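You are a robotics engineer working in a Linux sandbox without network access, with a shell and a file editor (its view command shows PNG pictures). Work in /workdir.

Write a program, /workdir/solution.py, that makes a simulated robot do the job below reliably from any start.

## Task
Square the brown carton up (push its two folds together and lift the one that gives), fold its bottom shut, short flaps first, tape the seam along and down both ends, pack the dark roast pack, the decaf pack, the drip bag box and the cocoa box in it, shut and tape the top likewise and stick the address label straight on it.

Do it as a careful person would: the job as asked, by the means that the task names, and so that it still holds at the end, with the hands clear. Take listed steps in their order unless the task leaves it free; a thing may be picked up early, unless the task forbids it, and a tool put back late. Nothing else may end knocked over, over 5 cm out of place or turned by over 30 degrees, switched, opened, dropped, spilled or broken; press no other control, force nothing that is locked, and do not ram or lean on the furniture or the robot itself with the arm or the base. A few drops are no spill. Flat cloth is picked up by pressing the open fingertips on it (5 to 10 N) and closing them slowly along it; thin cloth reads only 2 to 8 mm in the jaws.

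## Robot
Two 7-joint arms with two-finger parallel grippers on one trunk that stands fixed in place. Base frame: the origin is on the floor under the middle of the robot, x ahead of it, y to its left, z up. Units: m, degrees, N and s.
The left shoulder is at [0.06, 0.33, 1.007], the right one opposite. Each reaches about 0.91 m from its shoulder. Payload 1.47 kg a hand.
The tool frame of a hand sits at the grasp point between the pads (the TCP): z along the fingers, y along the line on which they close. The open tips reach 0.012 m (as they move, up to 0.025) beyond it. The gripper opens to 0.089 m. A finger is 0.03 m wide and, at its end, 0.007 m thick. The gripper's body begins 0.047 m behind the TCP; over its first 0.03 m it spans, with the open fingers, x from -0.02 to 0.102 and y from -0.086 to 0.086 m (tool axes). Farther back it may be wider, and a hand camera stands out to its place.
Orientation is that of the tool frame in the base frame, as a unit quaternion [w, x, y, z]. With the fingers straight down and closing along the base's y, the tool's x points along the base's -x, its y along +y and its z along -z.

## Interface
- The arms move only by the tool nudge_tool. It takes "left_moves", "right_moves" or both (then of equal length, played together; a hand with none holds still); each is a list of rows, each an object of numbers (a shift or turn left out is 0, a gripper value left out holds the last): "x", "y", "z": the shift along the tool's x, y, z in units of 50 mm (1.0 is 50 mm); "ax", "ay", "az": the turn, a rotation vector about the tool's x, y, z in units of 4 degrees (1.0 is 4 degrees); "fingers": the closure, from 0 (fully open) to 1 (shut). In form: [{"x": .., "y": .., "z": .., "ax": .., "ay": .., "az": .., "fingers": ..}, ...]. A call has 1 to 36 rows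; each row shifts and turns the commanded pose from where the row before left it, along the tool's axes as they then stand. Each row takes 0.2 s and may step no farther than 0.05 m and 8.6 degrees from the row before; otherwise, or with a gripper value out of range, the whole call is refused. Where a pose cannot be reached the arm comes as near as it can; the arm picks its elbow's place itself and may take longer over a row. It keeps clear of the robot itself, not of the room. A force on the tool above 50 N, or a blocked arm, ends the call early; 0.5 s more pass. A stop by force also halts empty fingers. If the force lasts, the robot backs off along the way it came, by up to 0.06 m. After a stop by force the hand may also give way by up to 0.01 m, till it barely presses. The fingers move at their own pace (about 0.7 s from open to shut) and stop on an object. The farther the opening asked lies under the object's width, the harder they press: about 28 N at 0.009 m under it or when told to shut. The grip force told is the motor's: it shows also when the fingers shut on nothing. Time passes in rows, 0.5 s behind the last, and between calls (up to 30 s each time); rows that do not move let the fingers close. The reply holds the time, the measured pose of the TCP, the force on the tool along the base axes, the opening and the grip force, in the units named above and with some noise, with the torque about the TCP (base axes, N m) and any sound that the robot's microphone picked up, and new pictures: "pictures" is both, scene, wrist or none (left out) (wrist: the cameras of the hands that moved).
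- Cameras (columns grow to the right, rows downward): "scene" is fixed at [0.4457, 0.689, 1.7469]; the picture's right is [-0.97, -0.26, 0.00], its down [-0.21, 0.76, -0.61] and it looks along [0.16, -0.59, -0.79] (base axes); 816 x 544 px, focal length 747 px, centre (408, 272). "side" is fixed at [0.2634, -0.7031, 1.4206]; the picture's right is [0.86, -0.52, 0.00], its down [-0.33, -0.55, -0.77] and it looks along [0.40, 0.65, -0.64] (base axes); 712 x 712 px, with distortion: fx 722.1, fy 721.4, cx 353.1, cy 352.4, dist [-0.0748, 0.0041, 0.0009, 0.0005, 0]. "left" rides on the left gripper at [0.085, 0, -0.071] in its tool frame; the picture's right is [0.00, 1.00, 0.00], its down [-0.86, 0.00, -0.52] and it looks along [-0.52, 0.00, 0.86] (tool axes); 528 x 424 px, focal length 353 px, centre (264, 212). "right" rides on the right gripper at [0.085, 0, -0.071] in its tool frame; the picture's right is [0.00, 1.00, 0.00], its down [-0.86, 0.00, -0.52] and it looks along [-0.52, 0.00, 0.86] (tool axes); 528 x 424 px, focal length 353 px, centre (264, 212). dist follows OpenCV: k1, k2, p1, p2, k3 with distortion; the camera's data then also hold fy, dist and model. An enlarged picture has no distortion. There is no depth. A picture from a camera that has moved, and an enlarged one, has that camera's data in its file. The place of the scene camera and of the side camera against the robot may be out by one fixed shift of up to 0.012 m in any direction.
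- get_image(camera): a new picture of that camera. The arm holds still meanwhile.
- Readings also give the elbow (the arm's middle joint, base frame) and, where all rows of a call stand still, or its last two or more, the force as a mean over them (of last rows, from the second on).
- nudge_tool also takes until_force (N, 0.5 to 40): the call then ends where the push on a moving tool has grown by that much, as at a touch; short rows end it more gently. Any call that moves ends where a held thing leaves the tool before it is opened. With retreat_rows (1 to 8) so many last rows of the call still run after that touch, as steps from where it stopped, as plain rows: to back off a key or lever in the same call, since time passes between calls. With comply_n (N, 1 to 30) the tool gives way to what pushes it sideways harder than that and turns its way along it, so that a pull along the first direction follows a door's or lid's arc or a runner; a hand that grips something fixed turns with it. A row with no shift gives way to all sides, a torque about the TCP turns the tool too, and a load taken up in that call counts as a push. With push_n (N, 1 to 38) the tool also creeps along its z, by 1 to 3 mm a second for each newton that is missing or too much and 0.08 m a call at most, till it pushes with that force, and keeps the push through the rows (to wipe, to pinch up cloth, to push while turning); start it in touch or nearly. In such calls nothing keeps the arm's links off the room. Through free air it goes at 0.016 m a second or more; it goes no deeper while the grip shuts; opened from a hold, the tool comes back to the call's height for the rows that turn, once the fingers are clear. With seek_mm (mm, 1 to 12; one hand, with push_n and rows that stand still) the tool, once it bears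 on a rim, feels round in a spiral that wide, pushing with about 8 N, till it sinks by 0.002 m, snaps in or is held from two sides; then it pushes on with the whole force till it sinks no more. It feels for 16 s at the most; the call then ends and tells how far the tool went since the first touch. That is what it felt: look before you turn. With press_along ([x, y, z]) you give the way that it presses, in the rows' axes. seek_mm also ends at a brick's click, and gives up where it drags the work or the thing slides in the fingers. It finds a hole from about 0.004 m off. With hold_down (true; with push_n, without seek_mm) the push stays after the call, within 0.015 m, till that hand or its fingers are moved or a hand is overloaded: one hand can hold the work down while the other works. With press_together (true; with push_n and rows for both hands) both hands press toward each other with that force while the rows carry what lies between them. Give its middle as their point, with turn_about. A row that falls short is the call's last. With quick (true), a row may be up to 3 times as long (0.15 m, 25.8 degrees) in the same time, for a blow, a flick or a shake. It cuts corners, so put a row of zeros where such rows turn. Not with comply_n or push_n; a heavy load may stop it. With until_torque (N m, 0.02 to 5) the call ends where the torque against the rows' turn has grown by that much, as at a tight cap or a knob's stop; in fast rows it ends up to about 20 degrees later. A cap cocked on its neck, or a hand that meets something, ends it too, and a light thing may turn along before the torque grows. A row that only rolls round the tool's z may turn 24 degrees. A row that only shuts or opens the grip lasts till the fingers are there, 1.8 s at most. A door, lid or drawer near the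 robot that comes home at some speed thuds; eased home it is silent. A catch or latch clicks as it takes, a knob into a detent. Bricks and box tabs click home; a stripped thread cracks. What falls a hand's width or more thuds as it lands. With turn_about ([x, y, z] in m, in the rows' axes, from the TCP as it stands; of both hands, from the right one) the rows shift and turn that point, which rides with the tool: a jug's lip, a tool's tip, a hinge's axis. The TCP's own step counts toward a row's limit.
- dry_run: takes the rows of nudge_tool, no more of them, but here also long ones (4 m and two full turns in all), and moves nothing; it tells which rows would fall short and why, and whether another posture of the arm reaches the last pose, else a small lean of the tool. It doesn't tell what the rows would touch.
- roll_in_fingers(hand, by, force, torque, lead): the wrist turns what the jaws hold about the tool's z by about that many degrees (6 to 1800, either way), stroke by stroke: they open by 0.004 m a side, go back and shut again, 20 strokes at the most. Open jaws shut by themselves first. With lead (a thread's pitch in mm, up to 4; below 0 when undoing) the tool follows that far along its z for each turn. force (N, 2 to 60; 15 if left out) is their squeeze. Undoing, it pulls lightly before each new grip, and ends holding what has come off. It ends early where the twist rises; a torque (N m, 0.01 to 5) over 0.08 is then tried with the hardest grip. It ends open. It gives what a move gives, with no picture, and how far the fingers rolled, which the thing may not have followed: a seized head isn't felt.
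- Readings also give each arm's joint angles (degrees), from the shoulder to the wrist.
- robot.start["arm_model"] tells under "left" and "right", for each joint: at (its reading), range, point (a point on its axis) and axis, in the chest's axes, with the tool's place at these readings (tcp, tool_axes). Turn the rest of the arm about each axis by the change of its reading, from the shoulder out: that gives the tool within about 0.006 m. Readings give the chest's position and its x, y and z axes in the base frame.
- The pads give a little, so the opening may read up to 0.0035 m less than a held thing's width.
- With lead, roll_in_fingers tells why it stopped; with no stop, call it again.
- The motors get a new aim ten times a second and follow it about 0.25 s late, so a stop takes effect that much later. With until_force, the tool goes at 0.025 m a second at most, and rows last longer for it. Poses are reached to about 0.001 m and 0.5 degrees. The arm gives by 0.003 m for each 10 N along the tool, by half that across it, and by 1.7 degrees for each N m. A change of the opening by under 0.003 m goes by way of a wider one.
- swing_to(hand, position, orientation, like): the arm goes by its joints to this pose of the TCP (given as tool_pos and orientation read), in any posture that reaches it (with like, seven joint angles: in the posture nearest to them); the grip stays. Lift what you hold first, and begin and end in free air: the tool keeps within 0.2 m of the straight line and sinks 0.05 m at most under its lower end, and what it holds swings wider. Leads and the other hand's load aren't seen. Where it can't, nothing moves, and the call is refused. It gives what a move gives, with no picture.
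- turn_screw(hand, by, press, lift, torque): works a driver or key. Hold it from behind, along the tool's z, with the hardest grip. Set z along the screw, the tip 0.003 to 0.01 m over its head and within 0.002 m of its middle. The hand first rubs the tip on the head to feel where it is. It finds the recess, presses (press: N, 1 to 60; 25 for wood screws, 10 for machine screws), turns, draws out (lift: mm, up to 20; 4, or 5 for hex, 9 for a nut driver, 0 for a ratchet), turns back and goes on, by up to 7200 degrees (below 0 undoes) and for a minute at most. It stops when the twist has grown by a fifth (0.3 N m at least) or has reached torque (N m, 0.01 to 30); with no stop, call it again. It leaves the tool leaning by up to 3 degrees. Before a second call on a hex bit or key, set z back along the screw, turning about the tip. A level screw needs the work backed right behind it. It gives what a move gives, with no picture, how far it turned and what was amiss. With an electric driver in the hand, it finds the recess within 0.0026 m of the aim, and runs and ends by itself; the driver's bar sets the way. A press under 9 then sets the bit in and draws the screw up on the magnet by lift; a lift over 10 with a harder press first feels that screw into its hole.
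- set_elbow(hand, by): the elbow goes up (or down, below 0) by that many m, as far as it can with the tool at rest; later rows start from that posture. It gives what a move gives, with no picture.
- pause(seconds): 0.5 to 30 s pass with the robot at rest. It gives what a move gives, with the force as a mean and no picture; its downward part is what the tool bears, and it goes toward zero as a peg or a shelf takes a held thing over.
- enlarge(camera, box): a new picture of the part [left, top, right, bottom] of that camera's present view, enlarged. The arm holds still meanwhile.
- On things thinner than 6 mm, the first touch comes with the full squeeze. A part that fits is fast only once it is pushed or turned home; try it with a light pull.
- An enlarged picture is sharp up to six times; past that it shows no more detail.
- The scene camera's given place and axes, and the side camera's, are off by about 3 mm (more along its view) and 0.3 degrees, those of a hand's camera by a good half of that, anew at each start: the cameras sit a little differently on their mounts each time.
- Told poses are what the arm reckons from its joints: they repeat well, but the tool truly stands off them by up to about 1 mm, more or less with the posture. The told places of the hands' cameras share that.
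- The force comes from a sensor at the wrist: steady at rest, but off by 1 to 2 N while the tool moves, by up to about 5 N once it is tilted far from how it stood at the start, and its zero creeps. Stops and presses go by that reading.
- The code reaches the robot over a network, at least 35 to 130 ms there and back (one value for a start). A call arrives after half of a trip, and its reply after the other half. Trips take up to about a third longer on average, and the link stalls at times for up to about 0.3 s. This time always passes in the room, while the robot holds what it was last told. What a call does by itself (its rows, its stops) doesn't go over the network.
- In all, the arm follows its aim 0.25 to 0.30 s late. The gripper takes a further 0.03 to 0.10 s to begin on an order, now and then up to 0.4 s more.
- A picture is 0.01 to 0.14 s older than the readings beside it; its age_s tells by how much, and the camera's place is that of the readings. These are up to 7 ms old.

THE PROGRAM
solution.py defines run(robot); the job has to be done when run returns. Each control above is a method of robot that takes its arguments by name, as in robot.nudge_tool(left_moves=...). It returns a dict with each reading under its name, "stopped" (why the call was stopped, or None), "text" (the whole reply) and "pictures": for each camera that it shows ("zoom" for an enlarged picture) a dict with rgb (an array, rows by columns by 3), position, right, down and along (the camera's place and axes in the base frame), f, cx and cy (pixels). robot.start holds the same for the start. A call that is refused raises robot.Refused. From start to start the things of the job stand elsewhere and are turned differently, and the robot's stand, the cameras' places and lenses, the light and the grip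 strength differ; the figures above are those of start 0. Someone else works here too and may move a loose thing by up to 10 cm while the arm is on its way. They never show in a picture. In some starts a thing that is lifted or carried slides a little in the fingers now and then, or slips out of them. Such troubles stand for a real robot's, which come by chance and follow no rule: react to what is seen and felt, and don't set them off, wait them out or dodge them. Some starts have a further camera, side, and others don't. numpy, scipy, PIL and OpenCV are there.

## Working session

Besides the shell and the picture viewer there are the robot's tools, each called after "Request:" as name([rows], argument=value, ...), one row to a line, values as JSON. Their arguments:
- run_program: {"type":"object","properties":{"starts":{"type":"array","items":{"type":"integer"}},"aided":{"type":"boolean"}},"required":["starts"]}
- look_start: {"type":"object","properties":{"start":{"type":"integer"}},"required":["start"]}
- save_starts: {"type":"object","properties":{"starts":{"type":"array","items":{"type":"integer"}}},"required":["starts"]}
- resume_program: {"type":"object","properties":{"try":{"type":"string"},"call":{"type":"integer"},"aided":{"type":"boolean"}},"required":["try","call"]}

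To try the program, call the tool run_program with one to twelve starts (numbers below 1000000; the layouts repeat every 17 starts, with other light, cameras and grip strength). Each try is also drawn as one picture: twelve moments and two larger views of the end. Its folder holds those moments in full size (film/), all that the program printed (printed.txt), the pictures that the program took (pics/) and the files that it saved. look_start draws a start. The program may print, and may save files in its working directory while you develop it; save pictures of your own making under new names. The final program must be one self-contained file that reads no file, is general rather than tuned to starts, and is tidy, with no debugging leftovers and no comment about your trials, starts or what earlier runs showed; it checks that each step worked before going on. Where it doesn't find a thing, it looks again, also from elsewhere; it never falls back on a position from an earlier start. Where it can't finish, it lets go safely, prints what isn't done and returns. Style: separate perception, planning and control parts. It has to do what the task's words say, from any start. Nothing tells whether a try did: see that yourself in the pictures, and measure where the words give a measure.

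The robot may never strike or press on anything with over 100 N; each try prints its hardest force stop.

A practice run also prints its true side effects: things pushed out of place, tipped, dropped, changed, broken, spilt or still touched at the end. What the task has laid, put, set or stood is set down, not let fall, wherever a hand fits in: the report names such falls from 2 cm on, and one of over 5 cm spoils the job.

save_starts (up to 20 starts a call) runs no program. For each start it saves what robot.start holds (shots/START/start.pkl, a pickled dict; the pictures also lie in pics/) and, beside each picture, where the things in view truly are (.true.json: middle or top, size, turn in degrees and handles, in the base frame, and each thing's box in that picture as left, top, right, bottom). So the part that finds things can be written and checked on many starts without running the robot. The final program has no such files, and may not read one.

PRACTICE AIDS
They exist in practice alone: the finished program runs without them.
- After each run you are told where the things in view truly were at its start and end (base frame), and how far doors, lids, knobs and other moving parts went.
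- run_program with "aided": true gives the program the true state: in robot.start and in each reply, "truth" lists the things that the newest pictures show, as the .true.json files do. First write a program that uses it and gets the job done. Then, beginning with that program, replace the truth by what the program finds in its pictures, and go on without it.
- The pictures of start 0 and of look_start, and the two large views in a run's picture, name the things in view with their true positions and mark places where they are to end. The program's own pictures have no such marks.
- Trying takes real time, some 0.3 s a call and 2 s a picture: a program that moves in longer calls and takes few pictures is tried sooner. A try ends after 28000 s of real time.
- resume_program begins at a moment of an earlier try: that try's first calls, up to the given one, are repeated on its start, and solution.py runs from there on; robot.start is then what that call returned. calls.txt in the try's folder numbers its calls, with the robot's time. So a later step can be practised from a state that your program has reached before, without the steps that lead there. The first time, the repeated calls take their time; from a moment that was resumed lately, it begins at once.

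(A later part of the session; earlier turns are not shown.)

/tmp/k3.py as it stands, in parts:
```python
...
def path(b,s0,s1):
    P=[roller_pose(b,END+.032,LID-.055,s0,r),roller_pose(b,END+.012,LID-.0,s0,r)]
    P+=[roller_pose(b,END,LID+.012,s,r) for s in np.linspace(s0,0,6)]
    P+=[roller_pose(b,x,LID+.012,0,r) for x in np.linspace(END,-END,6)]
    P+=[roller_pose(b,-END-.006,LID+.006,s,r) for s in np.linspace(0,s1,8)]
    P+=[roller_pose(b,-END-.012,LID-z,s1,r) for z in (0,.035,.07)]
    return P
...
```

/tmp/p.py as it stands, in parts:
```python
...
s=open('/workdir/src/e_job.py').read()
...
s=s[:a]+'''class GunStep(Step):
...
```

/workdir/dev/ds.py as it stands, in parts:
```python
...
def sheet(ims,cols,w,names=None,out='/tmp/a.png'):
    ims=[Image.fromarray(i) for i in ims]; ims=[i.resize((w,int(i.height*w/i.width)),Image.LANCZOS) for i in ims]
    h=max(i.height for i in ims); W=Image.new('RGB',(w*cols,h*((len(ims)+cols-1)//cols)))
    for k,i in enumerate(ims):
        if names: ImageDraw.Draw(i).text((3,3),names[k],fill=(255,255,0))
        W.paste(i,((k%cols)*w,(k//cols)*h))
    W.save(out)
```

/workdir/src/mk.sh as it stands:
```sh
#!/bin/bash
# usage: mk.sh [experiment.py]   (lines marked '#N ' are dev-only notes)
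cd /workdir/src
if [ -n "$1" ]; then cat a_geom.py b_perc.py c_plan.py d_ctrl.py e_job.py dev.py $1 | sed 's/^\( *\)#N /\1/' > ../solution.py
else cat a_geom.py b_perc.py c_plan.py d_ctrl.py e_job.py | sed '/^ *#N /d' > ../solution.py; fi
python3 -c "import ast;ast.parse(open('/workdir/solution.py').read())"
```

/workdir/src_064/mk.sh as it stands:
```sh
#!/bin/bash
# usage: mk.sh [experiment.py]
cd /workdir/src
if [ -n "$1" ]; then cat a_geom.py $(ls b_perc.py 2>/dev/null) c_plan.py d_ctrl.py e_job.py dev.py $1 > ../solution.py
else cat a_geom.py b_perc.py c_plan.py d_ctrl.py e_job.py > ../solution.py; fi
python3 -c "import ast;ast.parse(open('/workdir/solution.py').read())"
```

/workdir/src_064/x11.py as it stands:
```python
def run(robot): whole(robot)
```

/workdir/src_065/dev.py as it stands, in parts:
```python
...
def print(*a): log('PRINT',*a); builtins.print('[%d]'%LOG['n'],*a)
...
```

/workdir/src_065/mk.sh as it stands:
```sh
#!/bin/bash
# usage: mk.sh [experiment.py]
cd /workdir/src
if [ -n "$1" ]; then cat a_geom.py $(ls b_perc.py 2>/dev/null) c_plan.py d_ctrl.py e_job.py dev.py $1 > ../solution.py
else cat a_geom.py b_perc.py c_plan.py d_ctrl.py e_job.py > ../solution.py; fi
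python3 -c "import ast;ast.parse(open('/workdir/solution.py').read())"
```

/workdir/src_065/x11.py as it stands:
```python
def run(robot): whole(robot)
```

View /workdir/runs/066_start100/film.png

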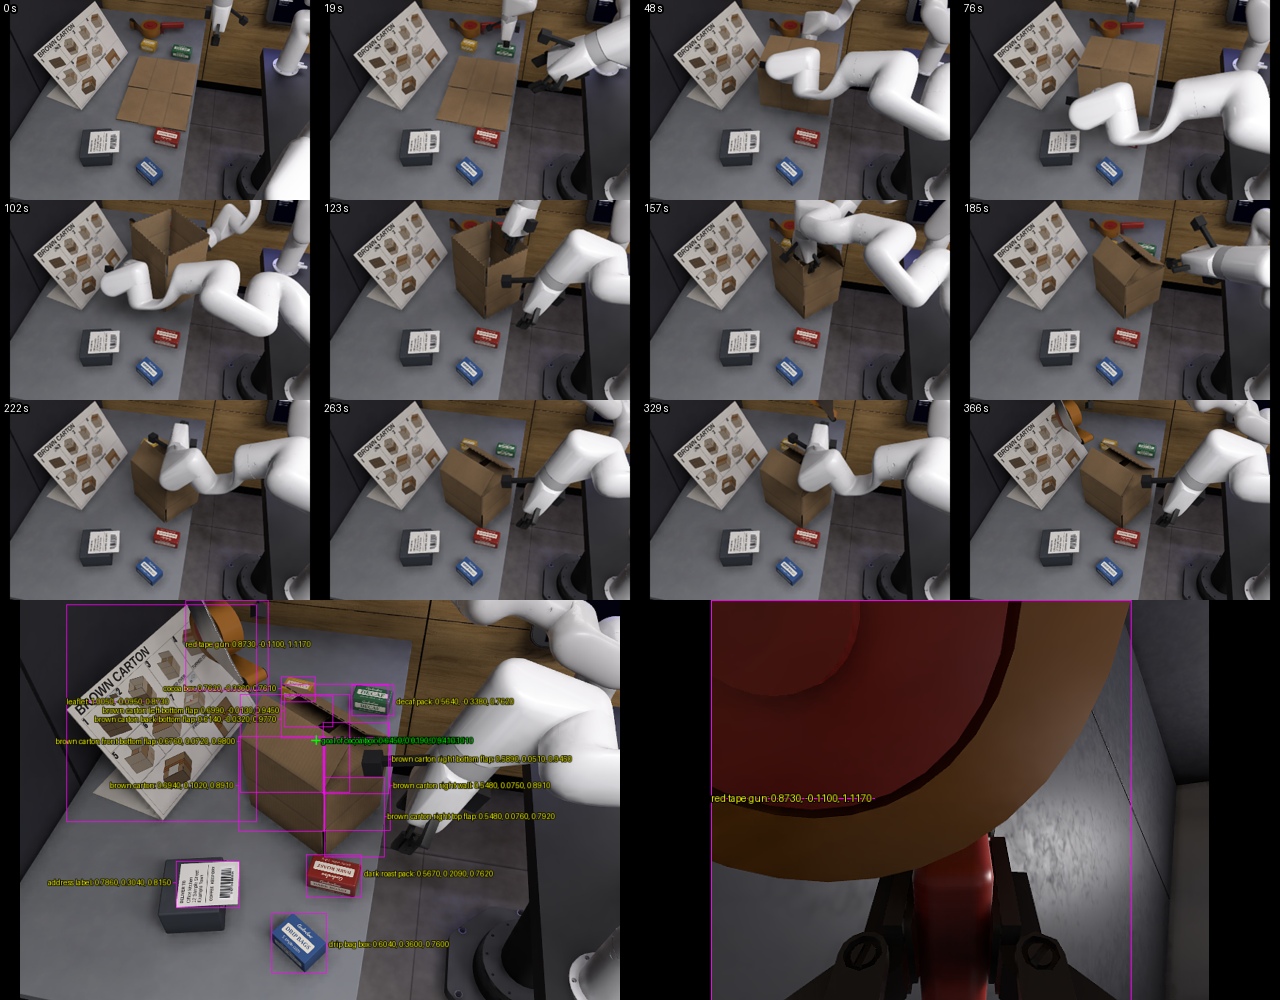

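View /workdir/runs/066_start111/film.png

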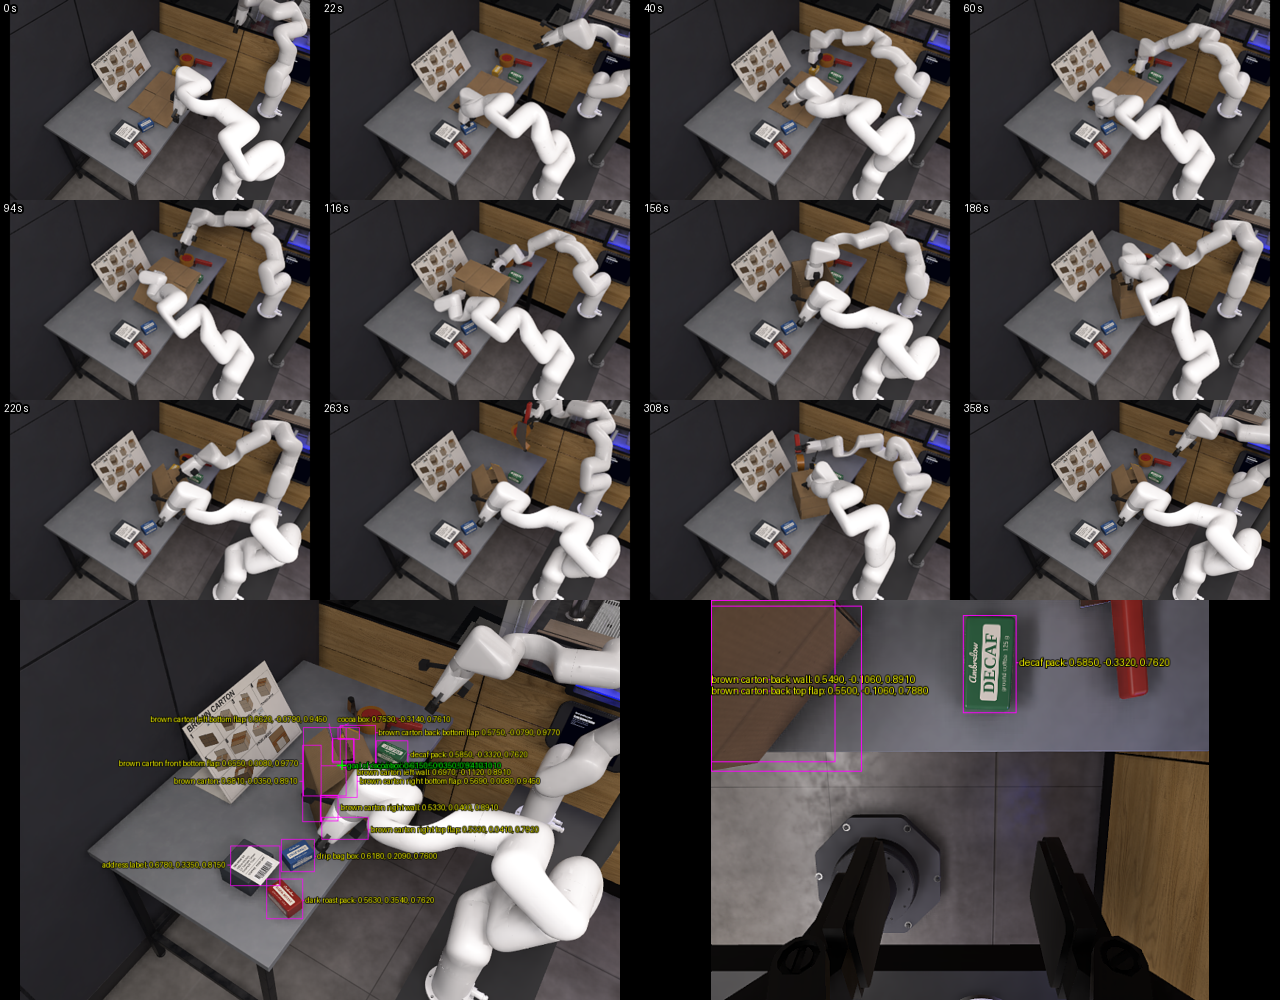

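```bash
cd /workdir; cp -r src src_066; cp solution.py src_066/solution_clean.py; ls runs/066_start100 runs/066_start100/pics | head -60; tail -75 runs/066_start100/calls.txt | cut -c1-150
```

```text
runs/066_start100:
calls.txt
film
film.png
pics
printed.txt
solution.py

runs/066_start100/pics:
000_left.json
000_left.png
000_right.json
000_right.png
000_scene.json
000_scene.png
000_side.json
000_side.png
005_left.json
005_left.png
006_right.json
006_right.png
008_right.json
008_right.png
019_right.json
019_right.png
022_left.json
022_left.png
023_right.json
023_right.png
045_left.json
045_left.png
046_right.json
046_right.png
048_left.json
048_left.png
049_right.json
049_right.png
068_left.json
068_left.png
069_right.json
069_right.png
109_left.json
109_left.png
110_right.json
110_right.png
113_right.json
113_right.png
116_right.json
116_right.png
134_left.json
134_left.png
135_right.json
135_right.png
139_left.json
139_left.png
140_right.json
140_right.png
143_right.json
143_right.png
145_right.json
104 221.9 s nudge_tool
105 222.8 s nudge_tool
106 226.9 s nudge_tool
107 229.1 s nudge_tool
108 229.2 s get_image
109 229.3 s get_image
110 231.7 s nudge_tool
111 233.9 s nudge_tool
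112 234.0 s get_image
113 234.1 s get_image
114 236.5 s nudge_tool
115 238.7 s nudge_tool
116 238.8 s get_image
117 241.5 s nudge_tool
118 241.6 s get_image
119 247.3 s nudge_tool
120 248.4 s pause
121 248.4 s get_image
122 252.0 s nudge_tool
123 253.2 s nudge_tool
124 256.1 s nudge_tool
125 262.8 s nudge_tool
126 263.7 s nudge_tool
127 264.6 s nudge_tool
128 265.4 s nudge_tool
129 267.1 s nudge_tool
130 269.6 s nudge_tool
131 272.7 s nudge_tool
132 274.6 s nudge_tool
133 276.2 s nudge_tool
134 278.9 s nudge_tool
135 282.0 s swing_to
136 282.8 s nudge_tool
137 285.4 s nudge_tool
138 285.5 s get_image
139 285.6 s get_image
140 288.6 s nudge_tool
141 290.9 s nudge_tool
142 291.0 s get_image
143 291.1 s get_image
144 293.5 s nudge_tool
145 295.6 s nudge_tool
146 295.6 s get_image
147 298.1 s nudge_tool
148 299.2 s pause
149 299.3 s get_image
150 302.9 s nudge_tool
151 304.1 s nudge_tool
152 307.0 s nudge_tool
153 311.5 s nudge_tool
154 312.3 s nudge_tool
155 316.0 s nudge_tool
156 317.1 s pause
157 323.8 s nudge_tool
158 324.7 s nudge_tool
159 325.5 s nudge_tool
160 326.6 s nudge_tool
161 328.7 s nudge_tool
162 332.6 s nudge_tool
163 332.6 s get_image
164 335.1 s nudge_tool
165 336.9 s swing_to
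166 339.8 s nudge_tool
167 343.1 s nudge_tool
168 347.3 s nudge_tool
169 349.1 s nudge_tool
170 350.2 s nudge_tool
171 351.8 s nudge_tool
172 353.9 s nudge_tool
173 356.8 s nudge_tool
174 358.4 s nudge_tool
175 359.5 s nudge_tool
176 360.4 s nudge_tool
177 363.2 s nudge_tool
178 365.7 s nudge_tool
```

```bash
cd /workdir; src/mk.sh x11.py; cat dev/l.sh
```

```text
#!/bin/bash
# l.sh run_start from to [width] [keepq]: log lines between calls
f=$(ls /workdir/runs/$1*/log.txt)
awk -v a=$2 -v b=$3 '/^[0-9]+ /{n=$1} n>=a&&n<=b' $f | if [ -z "$5" ]; then sed 's/ q\[[^]]*\]//g'; else cat; fi | sed -e 's/ el \[.*//; s/ dev \[[^]]*\] \[[^]]*\]//; s/; the commanded pose.*//; s/ \(t[0-9]*\)\.[0-9]\/[0-9]*//; s/  */ /g' | awk '/^ ?C\[/{if($0==p)next;p=$0} {print}' | cut -c1-${4:-150}
```

Request:
run_program(starts=[100,111,103,105,109], aided=true)

```text
start 100: the program ran to its end; ended at 860 s after 441 calls; force stops 0; side effects: none; picture: runs/067_start100/film.png
truly, at the start (base frame, m): brown carton middle [0.647, 0.043, 0.742], turned -91.0 degrees; dark roast pack middle [0.567, 0.209, 0.762], turned -4.0 degrees; brown carton inside top [0.597, 0.043, 0.838], turned -91.0 degrees; decaf pack middle [0.584, -0.319, 0.762], turned 175.0 degrees; drip bag box middle [0.604, 0.36, 0.76], turned 147.0 degrees; cocoa box middle [0.762, -0.336, 0.761], turned -10.0 degrees; address label middle [0.786, 0.304, 0.815], turned -75.0 degrees; brown carton back bottom flap middle [0.541, -0.146, 0.752], turned to 0.0 degrees (shut 90.0, open 0.0); brown carton back wall middle [0.645, -0.147, 0.752], turned to 178.0 degrees (shut 90.0, open 0.0); brown carton front bottom flap middle [0.543, 0.044, 0.742], turned to 0.0 degrees (shut 90.0, open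 0.0); brown carton left bottom flap middle [0.547, 0.059, 0.749], turned to 0.0 degrees (shut 90.0, open 0.0); brown carton left wall middle [0.647, 0.058, 0.749], turned to 2.0 degrees (shut 90.0, open 0.0); brown carton back top flap middle [0.749, -0.148, 0.752], turned to 0.0 degrees (shut 90.0, open 0.0)
truly, at the end (base frame, m): brown carton middle [0.673, 0.042, 0.797], turned -41.0 degrees; dark roast pack middle [0.566, 0.003, 0.769], turned -41.0 degrees; brown carton inside top [0.609, -0.032, 0.748], turned -41.0 degrees; decaf pack middle [0.65, -0.071, 0.769], turned -41.0 degrees; drip bag box middle [0.572, -0.004, 0.811], turned 139.0 degrees; cocoa box middle [0.642, -0.064, 0.812], turned 139.0 degrees; address label middle [0.637, 0.001, 0.855], turned -131.0 degrees; brown carton back top flap middle [0.58, -0.071, 0.853], turned to 90.0 degrees (shut 90.0, open 0.0); brown carton back wall middle [0.549, -0.107, 0.797], turned to 91.4 degrees (shut 90.0, open 0.0); brown carton right top flap middle [0.658, -0.075, 0.849], turned to 89.8 degrees (shut 90.0, open 0.0); brown carton left top flap middle [0.563, 0.01, 0.849], turned to 89.8 degrees (shut 90.0, open 0.0); brown carton left wall middle [0.526, 0.04, 0.797], turned to 88.6 degrees (shut 90.0, open 0.0); brown carton front top flap middle [0.641, 0.005, 0.853], turned to 90.1 degrees (shut 90.0, open 0.0); brown carton right wall middle [0.695, -0.106, 0.797], turned to 88.6 degrees (shut 90.0, open 0.0); brown carton back bottom flap middle [0.58, -0.071, 0.742], turned to 90.0 degrees (shut 90.0, open 0.0)
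truly, parts that move: brown carton back bottom flap turns from 90 (shut) to 0 (open) degrees: 0 at the start, 0 to 90.3 on the way, 90 at the end; brown carton back wall turns from 90 (shut) to 0 (open) degrees: 178 at the start, 45 to 178 on the way, 91.4 at the end; brown carton front bottom flap turns from 90 (shut) to 0 (open) degrees: 0 at the start, 0 to 90.2 on the way, 90 at the end; brown carton left bottom flap turns from 90 (shut) to 0 (open) degrees: 0 at the start, -0.5 to 97.1 on the way, 89.8 at the end; brown carton left wall turns from 90 (shut) to 0 (open) degrees: 2 at the start, 2 to 135 on the way, 88.6 at the end; brown carton back top flap turns from 90 (shut) to 0 (open) degrees: 0 at the start, -0.9 to 90.3 on the way, 90 at the end; brown carton right bottom flap turns from 90 (shut) to 0 (open) degrees: -0 at the start, -0 to 96.9 on the way, 89.8 at the end; brown carton right wall turns from 90 (shut) to 0 (open) degrees: 2 at the start, 2 to 97.5 on the way, 88.6 at the end
[441] The carton is packed, taped and labelled.
[441] t860 wall 1897

start 111: the program ran to its end; ended at 921 s after 490 calls; force stops 0; side effects: none; picture: runs/067_start111/film.png
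truly, at the start (base frame, m): brown carton middle [0.68, 0.035, 0.742], turned -90.0 degrees; dark roast pack middle [0.563, 0.354, 0.762], turned 164.0 degrees; brown carton inside top [0.63, 0.035, 0.838], turned -90.0 degrees; decaf pack middle [0.585, -0.332, 0.762], turned -2.0 degrees; drip bag box middle [0.644, 0.202, 0.76], turned -113.0 degrees; cocoa box middle [0.727, -0.314, 0.761], turned -87.0 degrees; address label middle [0.678, 0.335, 0.815], turned -90.0 degrees; red tape gun middle [0.689, -0.461, 0.769], turned 10.0 degrees; brown carton left bottom flap middle [0.58, 0.05, 0.749], turned to 0.0 degrees (shut 90.0, open 0.0); brown carton front bottom flap middle [0.576, 0.035, 0.742], turned to 0.0 degrees (shut 90.0, open 0.0)
truly, at the end (base frame, m): brown carton middle [0.677, 0.035, 0.797], turned -41.0 degrees; dark roast pack middle [0.574, -0.003, 0.769], turned 139.0 degrees; brown carton inside top [0.613, -0.038, 0.748], turned -41.0 degrees; decaf pack middle [0.659, -0.078, 0.769], turned 138.0 degrees; drip bag box middle [0.577, -0.006, 0.811], turned 139.0 degrees; cocoa box middle [0.651, -0.07, 0.812], turned 138.0 degrees; address label middle [0.642, -0.005, 0.855], turned -132.0 degrees; brown carton back top flap middle [0.585, -0.078, 0.853], turned to 90.0 degrees (shut 90.0, open 0.0); brown carton back wall middle [0.553, -0.114, 0.797], turned to 91.5 degrees (shut 90.0, open 0.0); brown carton left top flap middle [0.568, 0.003, 0.849], turned to 89.8 degrees (shut 90.0, open 0.0); brown carton left wall middle [0.531, 0.034, 0.797], turned to 88.5 degrees (shut 90.0, open 0.0); label feeder middle [0.706, 0.335, 0.777], turned -90.0 degrees; brown carton right wall middle [0.699, -0.113, 0.797], turned to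 88.5 degrees (shut 90.0, open 0.0); brown carton front top flap middle [0.645, -0.001, 0.853], turned to 90.1 degrees (shut 90.0, open 0.0); brown carton back bottom flap middle [0.585, -0.078, 0.742], turned to 90.0 degrees (shut 90.0, open 0.0)
truly, parts that move: brown carton left bottom flap turns from 90 (shut) to 0 (open) degrees: 0 at the start, 0 to 97.2 on the way, 89.8 at the end; brown carton front bottom flap turns from 90 (shut) to 0 (open) degrees: 0 at the start, 0 to 90.2 on the way, 90 at the end; brown carton left wall turns from 90 (shut) to 0 (open) degrees: 2 at the start, 2 to 135 on the way, 88.5 at the end; brown carton left top flap turns from 90 (shut) to 0 (open) degrees: 0 at the start, 0 to 95.7 on the way, 89.8 at the end; brown carton front top flap turns from 90 (shut) to 0 (open) degrees: 0 at the start, 0 to 90.2 on the way, 90.1 at the end; brown carton back wall turns from 90 (shut) to 0 (open) degrees: 178 at the start, 45 to 178 on the way, 91.5 at the end; brown carton back bottom flap turns from 90 (shut) to 0 (open) degrees: 0 at the start, -1.3 to 90.3 on the way, 90 at the end; brown carton back top flap turns from 90 (shut) to 0 (open) degrees: 0 at the start, -1 to 90.3 on the way, 90 at the end
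[207] While packing the dark roast pack: the fingers have missed it.
[218]    not done: packing the dark roast pack
[429] While taping its top: it has slipped out of the fingers.
[450] Gave up putting the tape gun back: the tape gun cannot be found.
[490] Not done: putting the tape gun back.
[490] t921 wall 2029

start 103: the program ran to its end; ended at 861 s after 465 calls; force stops 0; side effects: none; picture: runs/067_start103/film.png
truly, at the start (base frame, m): brown carton middle [0.68, 0.035, 0.742], turned -90.0 degrees; dark roast pack middle [0.588, 0.385, 0.762], turned -69.0 degrees; brown carton inside top [0.63, 0.035, 0.838], turned -90.0 degrees; decaf pack middle [0.585, -0.332, 0.762], turned -2.0 degrees; drip bag box middle [0.543, 0.261, 0.76], turned -33.0 degrees; cocoa box middle [0.693, -0.322, 0.761], turned -1.0 degrees; address label middle [0.678, 0.335, 0.815], turned -90.0 degrees; brown carton back bottom flap middle [0.576, -0.155, 0.752], turned to 0.0 degrees (shut 90.0, open 0.0); brown carton right bottom flap middle [0.58, -0.17, 0.745], turned to -0.0 degrees (shut 90.0, open 0.0); brown carton front bottom flap middle [0.576, 0.035, 0.742], turned to 0.0 degrees (shut 90.0, open 0.0); brown carton left bottom flap middle [0.58, 0.05, 0.749], turned to 0.0 degrees (shut 90.0, open 0.0); brown carton back wall middle [0.68, -0.155, 0.752], turned to 178.0 degrees (shut 90.0, open 0.0)
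truly, at the end (base frame, m): brown carton middle [0.677, 0.039, 0.797], turned -42.0 degrees; dark roast pack middle [0.569, 0.005, 0.769], turned 139.0 degrees; brown carton inside top [0.612, -0.033, 0.748], turned -42.0 degrees; decaf pack middle [0.656, -0.072, 0.769], turned 138.0 degrees; drip bag box middle [0.576, -0.002, 0.811], turned -42.0 degrees; cocoa box middle [0.646, -0.064, 0.812], turned 139.0 degrees; address label middle [0.642, -0.001, 0.855], turned -131.0 degrees; brown carton back top flap middle [0.582, -0.072, 0.853], turned to 90.0 degrees (shut 90.0, open 0.0); brown carton back wall middle [0.55, -0.108, 0.797], turned to 91.0 degrees (shut 90.0, open 0.0); brown carton right top flap middle [0.66, -0.077, 0.849], turned to 89.8 degrees (shut 90.0, open 0.0); brown carton left top flap middle [0.566, 0.008, 0.849], turned to 89.8 degrees (shut 90.0, open 0.0); brown carton left wall middle [0.53, 0.04, 0.797], turned to 89.0 degrees (shut 90.0, open 0.0); label feeder middle [0.706, 0.335, 0.777], turned -90.0 degrees; brown carton right wall middle [0.697, -0.109, 0.797], turned to 89.0 degrees (shut 90.0, open 0.0); brown carton front top flap middle [0.644, 0.003, 0.853], turned to 90.1 degrees (shut 90.0, open 0.0); brown carton back bottom flap middle [0.582, -0.072, 0.742], turned to 90.0 degrees (shut 90.0, open 0.0)
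truly, parts that move: brown carton back bottom flap turns from 90 (shut) to 0 (open) degrees: 0 at the start, 0 to 90.3 on the way, 90 at the end; brown carton right bottom flap turns from 90 (shut) to 0 (open) degrees: -0 at the start, -0 to 97.2 on the way, 89.8 at the end; brown carton front bottom flap turns from 90 (shut) to 0 (open) degrees: 0 at the start, 0 to 90.2 on the way, 90 at the end; brown carton left bottom flap turns from 90 (shut) to 0 (open) degrees: 0 at the start, -0.1 to 96.5 on the way, 89.8 at the end; brown carton back wall turns from 90 (shut) to 0 (open) degrees: 178 at the start, 45.4 to 178 on the way, 91 at the end; brown carton right wall turns from 90 (shut) to 0 (open) degrees: 2 at the start, 2 to 134.6 on the way, 89 at the end; brown carton right top flap turns from 90 (shut) to 0 (open) degrees: -0 at the start, -0.4 to 96.4 on the way, 89.8 at the end; brown carton back top flap turns from 90 (shut) to 0 (open) degrees: 0 at the start, -0.6 to 90.3 on the way, 90 at the end
[230] While packing the decaf pack: it has slipped out of the fingers.
[241]    not done: packing the decaf pack
[465] The carton is packed, taped and labelled.
[465] t861 wall 1907

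start 105: the program ran to its end; ended at 953 s after 503 calls; force stops 0; side effects: none; picture: runs/067_start105/film.png
truly, at the start (base frame, m): brown carton middle [0.648, 0.022, 0.742], turned -88.0 degrees; dark roast pack middle [0.567, 0.272, 0.762], turned -90.0 degrees; brown carton inside top [0.598, 0.02, 0.838], turned -88.0 degrees; decaf pack middle [0.601, -0.317, 0.762], turned -10.0 degrees; drip bag box middle [0.706, 0.206, 0.76], turned -176.0 degrees; cocoa box middle [0.77, -0.325, 0.761], turned -153.0 degrees; address label middle [0.642, 0.326, 0.815], turned -90.0 degrees; label feeder middle [0.67, 0.325, 0.777], turned -90.0 degrees; brown carton back bottom flap middle [0.551, -0.172, 0.752], turned to 0.0 degrees (shut 90.0, open 0.0); brown carton left bottom flap middle [0.547, 0.033, 0.749], turned to 0.0 degrees (shut 90.0, open 0.0); brown carton front bottom flap middle [0.544, 0.018, 0.742], turned to 0.0 degrees (shut 90.0, open 0.0); brown carton left wall middle [0.647, 0.037, 0.749], turned to 2.0 degrees (shut 90.0, open 0.0); brown carton back wall middle [0.654, -0.168, 0.752], turned to 178.0 degrees (shut 90.0, open 0.0); brown carton left top flap middle [0.747, 0.04, 0.749], turned to 0.0 degrees (shut 90.0, open 0.0); brown carton front top flap middle [0.752, 0.025, 0.742], turned to 0.0 degrees (shut 90.0, open 0.0)
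truly, at the end (base frame, m): brown carton middle [0.678, 0.033, 0.797], turned -42.0 degrees; dark roast pack middle [0.576, -0.002, 0.769], turned -41.0 degrees; brown carton inside top [0.614, -0.04, 0.748], turned -42.0 degrees; decaf pack middle [0.663, -0.078, 0.769], turned 138.0 degrees; drip bag box middle [0.581, -0.008, 0.811], turned 139.0 degrees; cocoa box middle [0.653, -0.07, 0.812], turned -42.0 degrees; address label middle [0.645, -0.006, 0.855], turned -131.0 degrees; brown carton back top flap middle [0.586, -0.08, 0.853], turned to 89.9 degrees (shut 90.0, open 0.0); brown carton back wall middle [0.554, -0.116, 0.797], turned to 91.9 degrees (shut 90.0, open 0.0); label feeder middle [0.67, 0.325, 0.777], turned -90.0 degrees; brown carton right top flap middle [0.663, -0.085, 0.849], turned to 89.9 degrees (shut 90.0, open 0.0); brown carton left top flap middle [0.57, 0.002, 0.849], turned to 89.9 degrees (shut 90.0, open 0.0); brown carton left wall middle [0.532, 0.032, 0.797], turned to 88.1 degrees (shut 90.0, open 0.0); brown carton right wall middle [0.7, -0.116, 0.797], turned to 88.1 degrees (shut 90.0, open 0.0); brown carton front top flap middle [0.646, -0.003, 0.853], turned to 90.1 degrees (shut 90.0, open 0.0); brown carton back bottom flap middle [0.586, -0.08, 0.742], turned to 90.0 degrees (shut 90.0, open 0.0)
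truly, parts that move: brown carton back bottom flap turns from 90 (shut) to 0 (open) degrees: 0 at the start, -1.5 to 90.3 on the way, 90 at the end; brown carton left bottom flap turns from 90 (shut) to 0 (open) degrees: 0 at the start, -0.1 to 97.3 on the way, 89.8 at the end; brown carton front bottom flap turns from 90 (shut) to 0 (open) degrees: 0 at the start, 0 to 90.2 on the way, 90 at the end; brown carton left wall turns from 90 (shut) to 0 (open) degrees: 2 at the start, 2 to 135 on the way, 88.1 at the end; brown carton back wall turns from 90 (shut) to 0 (open) degrees: 178 at the start, 45 to 178 on the way, 91.9 at the end; brown carton left top flap turns from 90 (shut) to 0 (open) degrees: 0 at the start, 0 to 96.6 on the way, 89.9 at the end; brown carton front top flap turns from 90 (shut) to 0 (open) degrees: 0 at the start, -0.3 to 90.3 on the way, 90.1 at the end; brown carton back top flap turns from 90 (shut) to 0 (open) degrees: 0 at the start, -1 to 90.3 on the way, 89.9 at the end
[218] While packing the dark roast pack: it has slipped out of the fingers.
[230]    not done: packing the dark roast pack
[452] While taping its top: it has slipped out of the fingers.
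[503] The carton is packed, taped and labelled.
[503] t953 wall 2098

start 109: the program ran to its end; ended at 865 s after 456 calls; force stops 0; side effects: none; picture: runs/067_start109/film.png
truly, at the start (base frame, m): brown carton middle [0.655, 0.1, 0.742], turned -90.0 degrees; dark roast pack middle [0.588, 0.28, 0.762], turned -95.0 degrees; brown carton inside top [0.605, 0.099, 0.838], turned -90.0 degrees; decaf pack middle [0.587, -0.27, 0.762], turned -26.0 degrees; drip bag box middle [0.876, 0.254, 0.76], turned -134.0 degrees; cocoa box middle [0.754, -0.317, 0.761], turned -1.0 degrees; address label middle [0.636, 0.43, 0.815], turned -94.0 degrees; brown carton left bottom flap middle [0.555, 0.114, 0.749], turned to 0.0 degrees (shut 90.0, open 0.0); brown carton front bottom flap middle [0.551, 0.099, 0.742], turned to 0.0 degrees (shut 90.0, open 0.0); red tape gun middle [0.679, -0.435, 0.769], turned -2.0 degrees; brown carton left wall middle [0.654, 0.115, 0.749], turned to 2.0 degrees (shut 90.0, open 0.0); label feeder middle [0.664, 0.429, 0.777], turned -94.0 degrees
truly, at the end (base frame, m): brown carton middle [0.676, 0.038, 0.797], turned -42.0 degrees; dark roast pack middle [0.569, 0.003, 0.769], turned -41.0 degrees; brown carton inside top [0.611, -0.034, 0.748], turned -42.0 degrees; decaf pack middle [0.655, -0.073, 0.769], turned 138.0 degrees; drip bag box middle [0.575, -0.003, 0.811], turned -42.0 degrees; cocoa box middle [0.646, -0.065, 0.812], turned 138.0 degrees; address label middle [0.641, 0.0, 0.855], turned -132.0 degrees; brown carton back top flap middle [0.581, -0.073, 0.853], turned to 90.0 degrees (shut 90.0, open 0.0); brown carton back wall middle [0.549, -0.108, 0.797], turned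 to 91.1 degrees (shut 90.0, open 0.0); brown carton left top flap middle [0.566, 0.008, 0.849], turned to 89.8 degrees (shut 90.0, open 0.0); brown carton left wall middle [0.529, 0.039, 0.797], turned to 88.9 degrees (shut 90.0, open 0.0); label feeder middle [0.664, 0.429, 0.777], turned -94.0 degrees; brown carton right wall middle [0.696, -0.11, 0.797], turned to 88.9 degrees (shut 90.0, open 0.0); brown carton front top flap middle [0.644, 0.002, 0.853], turned to 90.1 degrees (shut 90.0, open 0.0); red tape gun middle [0.687, -0.43, 0.769], turned -2.0 degrees; brown carton back bottom flap middle [0.581, -0.073, 0.742], turned to 90.0 degrees (shut 90.0, open 0.0)
truly, parts that move: brown carton left bottom flap turns from 90 (shut) to 0 (open) degrees: 0 at the start, -0.2 to 96.5 on the way, 89.8 at the end; brown carton front bottom flap turns from 90 (shut) to 0 (open) degrees: 0 at the start, 0 to 90.3 on the way, 90 at the end; brown carton left wall turns from 90 (shut) to 0 (open) degrees: 2 at the start, 2 to 135 on the way, 88.9 at the end; brown carton back bottom flap turns from 90 (shut) to 0 (open) degrees: 0 at the start, 0 to 90.3 on the way, 90 at the end; brown carton back wall turns from 90 (shut) to 0 (open) degrees: 178 at the start, 45 to 178 on the way, 91.1 at the end; brown carton back top flap turns from 90 (shut) to 0 (open) degrees: 0 at the start, -0.7 to 90.3 on the way, 90 at the end; brown carton right bottom flap turns from 90 (shut) to 0 (open) degrees: -0 at the start, -0 to 96.8 on the way, 89.8 at the end; brown carton right wall turns from 90 (shut) to 0 (open) degrees: 2 at the start, 2 to 97.6 on the way, 88.9 at the end
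[456] The carton is packed, taped and labelled.
[456] t865 wall 1813
```

```bash
cd /workdir; dev/l.sh 067_start111 418 450 170; echo ------; dev/l.sh 067_start105 440 462 170
```

```text
418 r[396 146 908] F[-4.3 3.4 -3.9] w22 !! rip
 MOVED red tape gun [435 120 924] -> [435 121 909] yaw -41 tilt 90 since 417
 # push 5.9 drag 0.3 depth 4.4 tq [-0.08 -0.14 0.85]
419 r[396 146 896] F[-4.9 4.1 -3.7] w22 
 MOVED red tape gun [435 121 909] -> [435 121 898] yaw -41 tilt 90 since 418
 # push 6.8 drag 0.5 depth 3.3 tq [-0.07 -0.09 0.88]
420 r[429 118 951] F[-1.1 0.9 -4.5] w22 
 MOVED red tape gun [435 121 898] -> [465 94 937] yaw -42 tilt 90 since 419
421 r[441 109 963] F[-1.8 1.6 -4.6] w22 
 MOVED red tape gun [465 94 937] -> [476 86 945] yaw -42 tilt 90 since 420
422 r[452 98 974] F[-3.2 1.8 -4.8] w22 !! snap
 MOVED red tape gun [476 86 945] -> [485 77 951] yaw -42 tilt 90 since 421
 # cut at -38 tq [-0.08 0.07 0.85]
423 r[481 72 1088] F[0.4 -0.5 -4.5] w22 
 MOVED red tape gun [485 77 951] -> [504 60 1049] yaw -44 tilt 90 since 422
424 l[640 54 906] F[-0.6 0.6 0.2] w0 
425 l[451 299 1080] F[0.6 -0.1 -0.3] w0 
426 r[674 -96 1158] F[0.6 -0.7 -4.1] w22 
 MOVED red tape gun [505 60 1050] -> [691 -104 1116] yaw -56 tilt 90 since 425
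427 r[830 -231 1069] F[0.4 -0.3 -4.5] w22 
 MOVED red tape gun [691 -104 1116] -> [827 -222 1024] yaw 139 tilt 89 since 426
428 r[830 -232 1070] F[1.0 -0.3 -3.8] w22 !! row 1
429 r[617 -351 1127] F[0.3 -0.6 0.9] w0 !! stopped in row 18 (right hand): the held thing left the tool
PRINT While taping its top: it has slipped out of the fingers.
430 pic scene taping its top
 C[677 35 797] y-41 t90 kb=90 kt=90 fb=90 ft=90 lb=90 lt=90 rb=90 rt=90 rw=88
431 r[618 -349 1134] F[0.7 -0.2 -1.0] w0 
432 l[451 300 1099] F[0.1 -0.2 -0.2] w0 
433 l[451 300 1080] F[0.3 -0.4 0.0] w0 | r[451 -299 1079] F[0.2 0.2 -0.1] w0 
434 r[451 -300 1080] F[0.1 0.2 -0.2] w0 
 > carton top.shut
435 l[419 192 1097] F[-1.1 0.4 -0.7] w89 | r[418 -266 1097] F[0.3 -0.1 -0.4] w89 
436 pic left carton top.shut
437 pic right carton top.shut
 fit err top.shut [1.6 1.0 0.0] -1.3 skew 2.4/-1.5 [90 90] sup 0.73
438 l[449 299 1080] F[0.3 -0.4 -0.3] w89 | r[450 -300 1080] F[-0.1 0.0 -0.3] w89 
 < [617 -40 798] -42.3 skew 2.4
439 l[447 186 989] F[-0.9 0.9 -0.4] w89 | r[642 -314 994] F[0.5 0.2 -0.2] w89 
 MOVED red tape gun [827 -222 1025] -> [895 -262 768] yaw -86 tilt 178 since 428
440 pic left taping its top
441 pic right taping its top
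 # tape 0.73 0.60 0.07 tq [0.06 0.03 0.05]
442 l[450 300 1080] F[0.1 -0.2 -0.1] w89 | r[450 -300 1080] F[0.2 -0.1 -0.2] w89 
 done? True
=== STEP putting the tape gun back call 442
 > gun
443 r[634 -438 1045] F[0.3 0.3 -0.5] w89 
444 pic right gun
445 r[435 -250 1179] F[-0.3 0.1 -0.1] w89 
446 pic right gun
447 r[436 -449 1180] F[0.1 0.0 -0.3] w89 
448 pic right gun
449 r[434 -120 1180] F[0.2 0.4 -0.1] w89 
450 pic right gun
PRINT Gave up putting the tape gun back: the tape gun cannot be found.
------
440 r[401 146 923] F[-5.5 3.9 -4.0] w23 
 MOVED red tape gun [451 108 947] -> [437 119 923] yaw -43 tilt 90 since 439
 # push 7.0 drag 0.8 depth 2.8 tq [-0.03 -0.07 0.81]
441 r[400 146 908] F[-4.1 3.0 -4.3] w23 !! rip
 MOVED red tape gun [437 119 923] -> [437 119 909] yaw -43 tilt 90 since 440
 # push 5.4 drag 0.5 depth 2.9 tq [0.01 -0.04 0.67]
442 r[400 146 897] F[-4.7 3.8 -4.1] w23 
 MOVED red tape gun [437 119 909] -> [437 119 898] yaw -43 tilt 90 since 441
 # push 6.3 drag 0.7 depth 2.2 tq [-0.00 -0.09 0.73]
443 r[433 118 951] F[-1.6 1.6 -5.7] w22 !! snap, rip, snap, rip
 MOVED red tape gun [437 119 898] -> [468 93 936] yaw -43 tilt 89 since 442
 # cut at -50 tq [0.05 -0.02 0.56]
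444 r[485 71 1086] F[-0.5 -0.2 -4.6] w22 !! snap
 MOVED red tape gun [468 93 936] -> [507 58 1047] yaw -50 tilt 89 since 443
445 l[642 51 906] F[0.2 0.4 -0.1] w0 
446 l[450 299 1079] F[0.2 0.5 0.5] w0 
447 r[675 -97 1156] F[0.0 -0.1 -4.9] w22 
 MOVED red tape gun [507 59 1047] -> [691 -105 1114] yaw -119 tilt 88 since 446
448 r[830 -235 1066] F[0.0 0.1 -5.1] w22 
 MOVED red tape gun [691 -105 1114] -> [827 -225 1022] yaw 141 tilt 89 since 447
449 r[831 -235 1068] F[-0.2 0.2 -4.6] w22 !! row 1
450 r[559 -380 1138] F[-0.3 0.3 -4.5] w22 
 MOVED red tape gun [827 -226 1023] -> [600 -366 1149] yaw -3 tilt 41 since 449
451 r[702 -522 914] F[-0.3 -0.2 -4.0] w22 
 MOVED red tape gun [600 -366 1149] -> [738 -497 909] yaw 12 tilt 1 since 450
452 r[703 -522 808] F[0.1 -0.3 0.1] w0 !! stopped in row 11 (right hand): the held thing left the tool
 MOVED red tape gun [738 -497 909] -> [747 -515 769] yaw 10 tilt 0 since 451
PRINT While taping its top: it has slipped out of the fingers.
453 pic scene taping its top
 C[678 33 797] y-42 t90 kb=90 kt=90 fb=90 ft=90 lb=90 lt=90 rb=90 rt=90 rw=88
454 l[450 299 1100] F[-0.2 0.4 0.0] w0 
455 r[703 -522 1097] F[-0.4 -0.4 0.2] w0 
456 l[450 300 1080] F[0.1 0.2 -0.1] w0 | r[451 -300 1079] F[-0.3 -0.1 -0.1] w0 
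 > carton top.shut
457 l[419 190 1098] F[-0.5 0.1 -0.1] w89 | r[419 -269 1098] F[-0.1 0.0 -0.3] w89 
458 pic left carton top.shut
459 pic right carton top.shut
 fit err top.shut [1.9 3.4 0.0] 0.4 skew 2.3/-1.9 [90 90] sup 0.92
460 l[449 300 1080] F[-0.1 0.3 -0.3] w89 | r[449 -301 1079] F[-0.3 -0.4 0.1] w89 
 < [620 -40 798] -41.6 skew 2.3
461 l[447 184 990] F[-0.5 0.4 0.0] w89 | r[648 -314 995] F[0.0 0.5 -0.4] w89 
462 pic left taping its top
```

```bash
cd /workdir; sed -n 100,178p runs/066_start100/calls.txt | awk '{printf "%s:%s:%s  ",$1,$2,substr($4,1,5)}'; echo; echo; sed -n 110,178p runs/066_start111/calls.txt | awk '{printf "%s:%s:%s  ",$1,$2,substr($4,1,5)}'; echo; ls runs/066_start100/pics/*.png | tail -12; ls runs/066_start111/pics/*.png | tail -12; ls runs/066_start100/film; cat dev/ds.py | head -40
```

```text
100:211.6:pause  101:218.3:nudge  102:219.4:nudge  103:221.1:nudge  104:221.9:nudge  105:222.8:nudge  106:226.9:nudge  107:229.1:nudge  108:229.2:get_i  109:229.3:get_i  110:231.7:nudge  111:233.9:nudge  112:234.0:get_i  113:234.1:get_i  114:236.5:nudge  115:238.7:nudge  116:238.8:get_i  117:241.5:nudge  118:241.6:get_i  119:247.3:nudge  120:248.4:pause  121:248.4:get_i  122:252.0:nudge  123:253.2:nudge  124:256.1:nudge  125:262.8:nudge  126:263.7:nudge  127:264.6:nudge  128:265.4:nudge  129:267.1:nudge  130:269.6:nudge  131:272.7:nudge  132:274.6:nudge  133:276.2:nudge  134:278.9:nudge  135:282.0:swing  136:282.8:nudge  137:285.4:nudge  138:285.5:get_i  139:285.6:get_i  140:288.6:nudge  141:290.9:nudge  142:291.0:get_i  143:291.1:get_i  144:293.5:nudge  145:295.6:nudge  146:295.6:get_i  147:298.1:nudge  148:299.2:pause  149:299.3:get_i  150:302.9:nudge  151:304.1:nudge  152:307.0:nudge  153:311.5:nudge  154:312.3:nudge  155:316.0:nudge  156:317.1:pause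  157:323.8:nudge  158:324.7:nudge  159:325.5:nudge  160:326.6:nudge  161:328.7:nudge  162:332.6:nudge  163:332.6:get_i  164:335.1:nudge  165:336.9:swing  166:339.8:nudge  167:343.1:nudge  168:347.3:nudge  169:349.1:nudge  170:350.2:nudge  171:351.8:nudge  172:353.9:nudge  173:356.8:nudge  174:358.4:nudge  175:359.5:nudge  176:360.4:nudge  177:363.2:nudge  178:365.7:nudge  

110:234.5:nudge  111:236.9:nudge  112:239.0:swing  113:241.4:nudge  114:241.5:get_i  115:241.6:get_i  116:244.3:nudge  117:246.9:nudge  118:247.0:get_i  119:249.2:nudge  120:250.3:pause  121:250.4:get_i  122:254.6:nudge  123:255.9:nudge  124:258.7:nudge  125:262.9:nudge  126:263.7:nudge  127:267.5:nudge  128:268.6:pause  129:275.3:nudge  130:276.2:nudge  131:277.2:nudge  132:278.6:nudge  133:281.7:nudge  134:281.9:get_i  135:284.2:nudge  136:286.0:nudge  137:288.4:nudge  138:292.1:nudge  139:293.3:swing  140:294.9:set_e  141:296.8:nudge  142:299.6:nudge  143:300.7:pause  144:302.5:nudge  145:303.7:nudge  146:304.5:nudge  147:305.4:nudge  148:306.2:nudge  149:307.0:nudge  150:307.8:nudge  151:308.9:nudge  152:310.1:nudge  153:310.9:nudge  154:312.8:nudge  155:314.3:nudge  156:315.9:nudge  157:318.4:nudge  158:320.8:nudge  159:322.6:nudge  160:324.5:set_e  161:329.6:nudge  162:332.6:nudge  163:335.8:nudge  164:336.9:nudge  165:341.2:nudge  166:342.0:nudge  167:343.9:nudge  168:346.1:nudge  169:349.1:nudge  170:350.4:nudge  171:352.0:nudge  172:355.0:nudge  173:357.1:swing  174:357.9:nudge  
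runs/066_start100/pics/139_left.png
runs/066_start100/pics/140_right.png
runs/066_start100/pics/143_right.png
runs/066_start100/pics/145_right.png
runs/066_start100/pics/149_right.png
runs/066_start100/pics/168_left.png
runs/066_start100/pics/169_right.png
runs/066_start100/pics/172_left.png
runs/066_start100/pics/173_right.png
runs/066_start100/pics/177_right.png
runs/066_start100/pics/180_right.png
runs/066_start100/pics/196_left.png
runs/066_start111/pics/061_right.png
runs/066_start111/pics/063_left.png
runs/066_start111/pics/064_right.png
runs/066_start111/pics/084_left.png
runs/066_start111/pics/085_right.png
runs/066_start111/pics/121_left.png
runs/066_start111/pics/123_right.png
runs/066_start111/pics/140_left.png
runs/066_start111/pics/141_right.png
runs/066_start111/pics/145_right.png
runs/066_start111/pics/148_right.png
runs/066_start111/pics/163_left.png
00_0s.png
01_19s.png
02_48s.png
03_76s.png
04_102s.png
05_123s.png
06_157s.png
07_185s.png
08_222s.png
09_263s.png
10_329s.png
11_366s.png
import pickle,glob,cv2,numpy as np
from PIL import Image,ImageDraw
def load(f):
    d=pickle.load(open(f,'rb')); d['rgb']=cv2.imdecode(d['rgb'],1); d['file']=f; return d
def shots(pat,tag=None):
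    for f in sorted(glob.glob('/workdir/runs/%s/d_*.pkl'%pat)):
        d=pickle.load(open(f,'rb'))
        if tag is None or (d['tag'] or '').startswith(tag):
            d['rgb']=cv2.imdecode(d['rgb'],1); d['file']=f; d['name']=f.split('/')[-2]+'/'+f.split('/')[-1][2:-4]; yield d
def sheet(ims,cols,w,names=None,out='/tmp/a.png'):
    ims=[Image.fromarray(i) for i in ims]; ims=[i.resize((w,int(i.height*w/i.width)),Image.LANCZOS) for i in ims]
    h=max(i.height for i in ims); W=Image.new('RGB',(w*cols,h*((len(ims)+cols-1)//cols)))
    for k,i in enumerate(ims):
        if names: ImageDraw.Draw(i).text((3,3),names[k],fill=(255,255,0))
        W.paste(i,((k%cols)*w,(k//cols)*h))
    W.save(out)
```

```bash
cd /workdir; python3 - <<'EOF'
import sys; sys.path.insert(0,'dev')
from ds import *
fs=['068_left','069_right','109_left','110_right','113_right','116_right','134_left','135_right','139_left','140_right','143_right','145_right','149_right','168_left','169_right','172_left','173_right','177_right','180_right','196_left']
import glob
print(sorted(f.split('/')[-1][:-4] for f in glob.glob('runs/066_start100/pics/*.png')))
ims=[np.array(Image.open('runs/066_start100/pics/%s.png'%f).convert('RGB')) for f in fs]
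sheet(ims,5,280,fs)
EOF
```

```text
['000_left', '000_right', '000_scene', '000_side', '005_left', '006_right', '008_right', '019_right', '022_left', '023_right', '045_left', '046_right', '048_left', '049_right', '068_left', '069_right', '109_left', '110_right', '113_right', '116_right', '134_left', '135_right', '139_left', '140_right', '143_right', '145_right', '149_right', '168_left', '169_right', '172_left', '173_right', '177_right', '180_right', '196_left']
```

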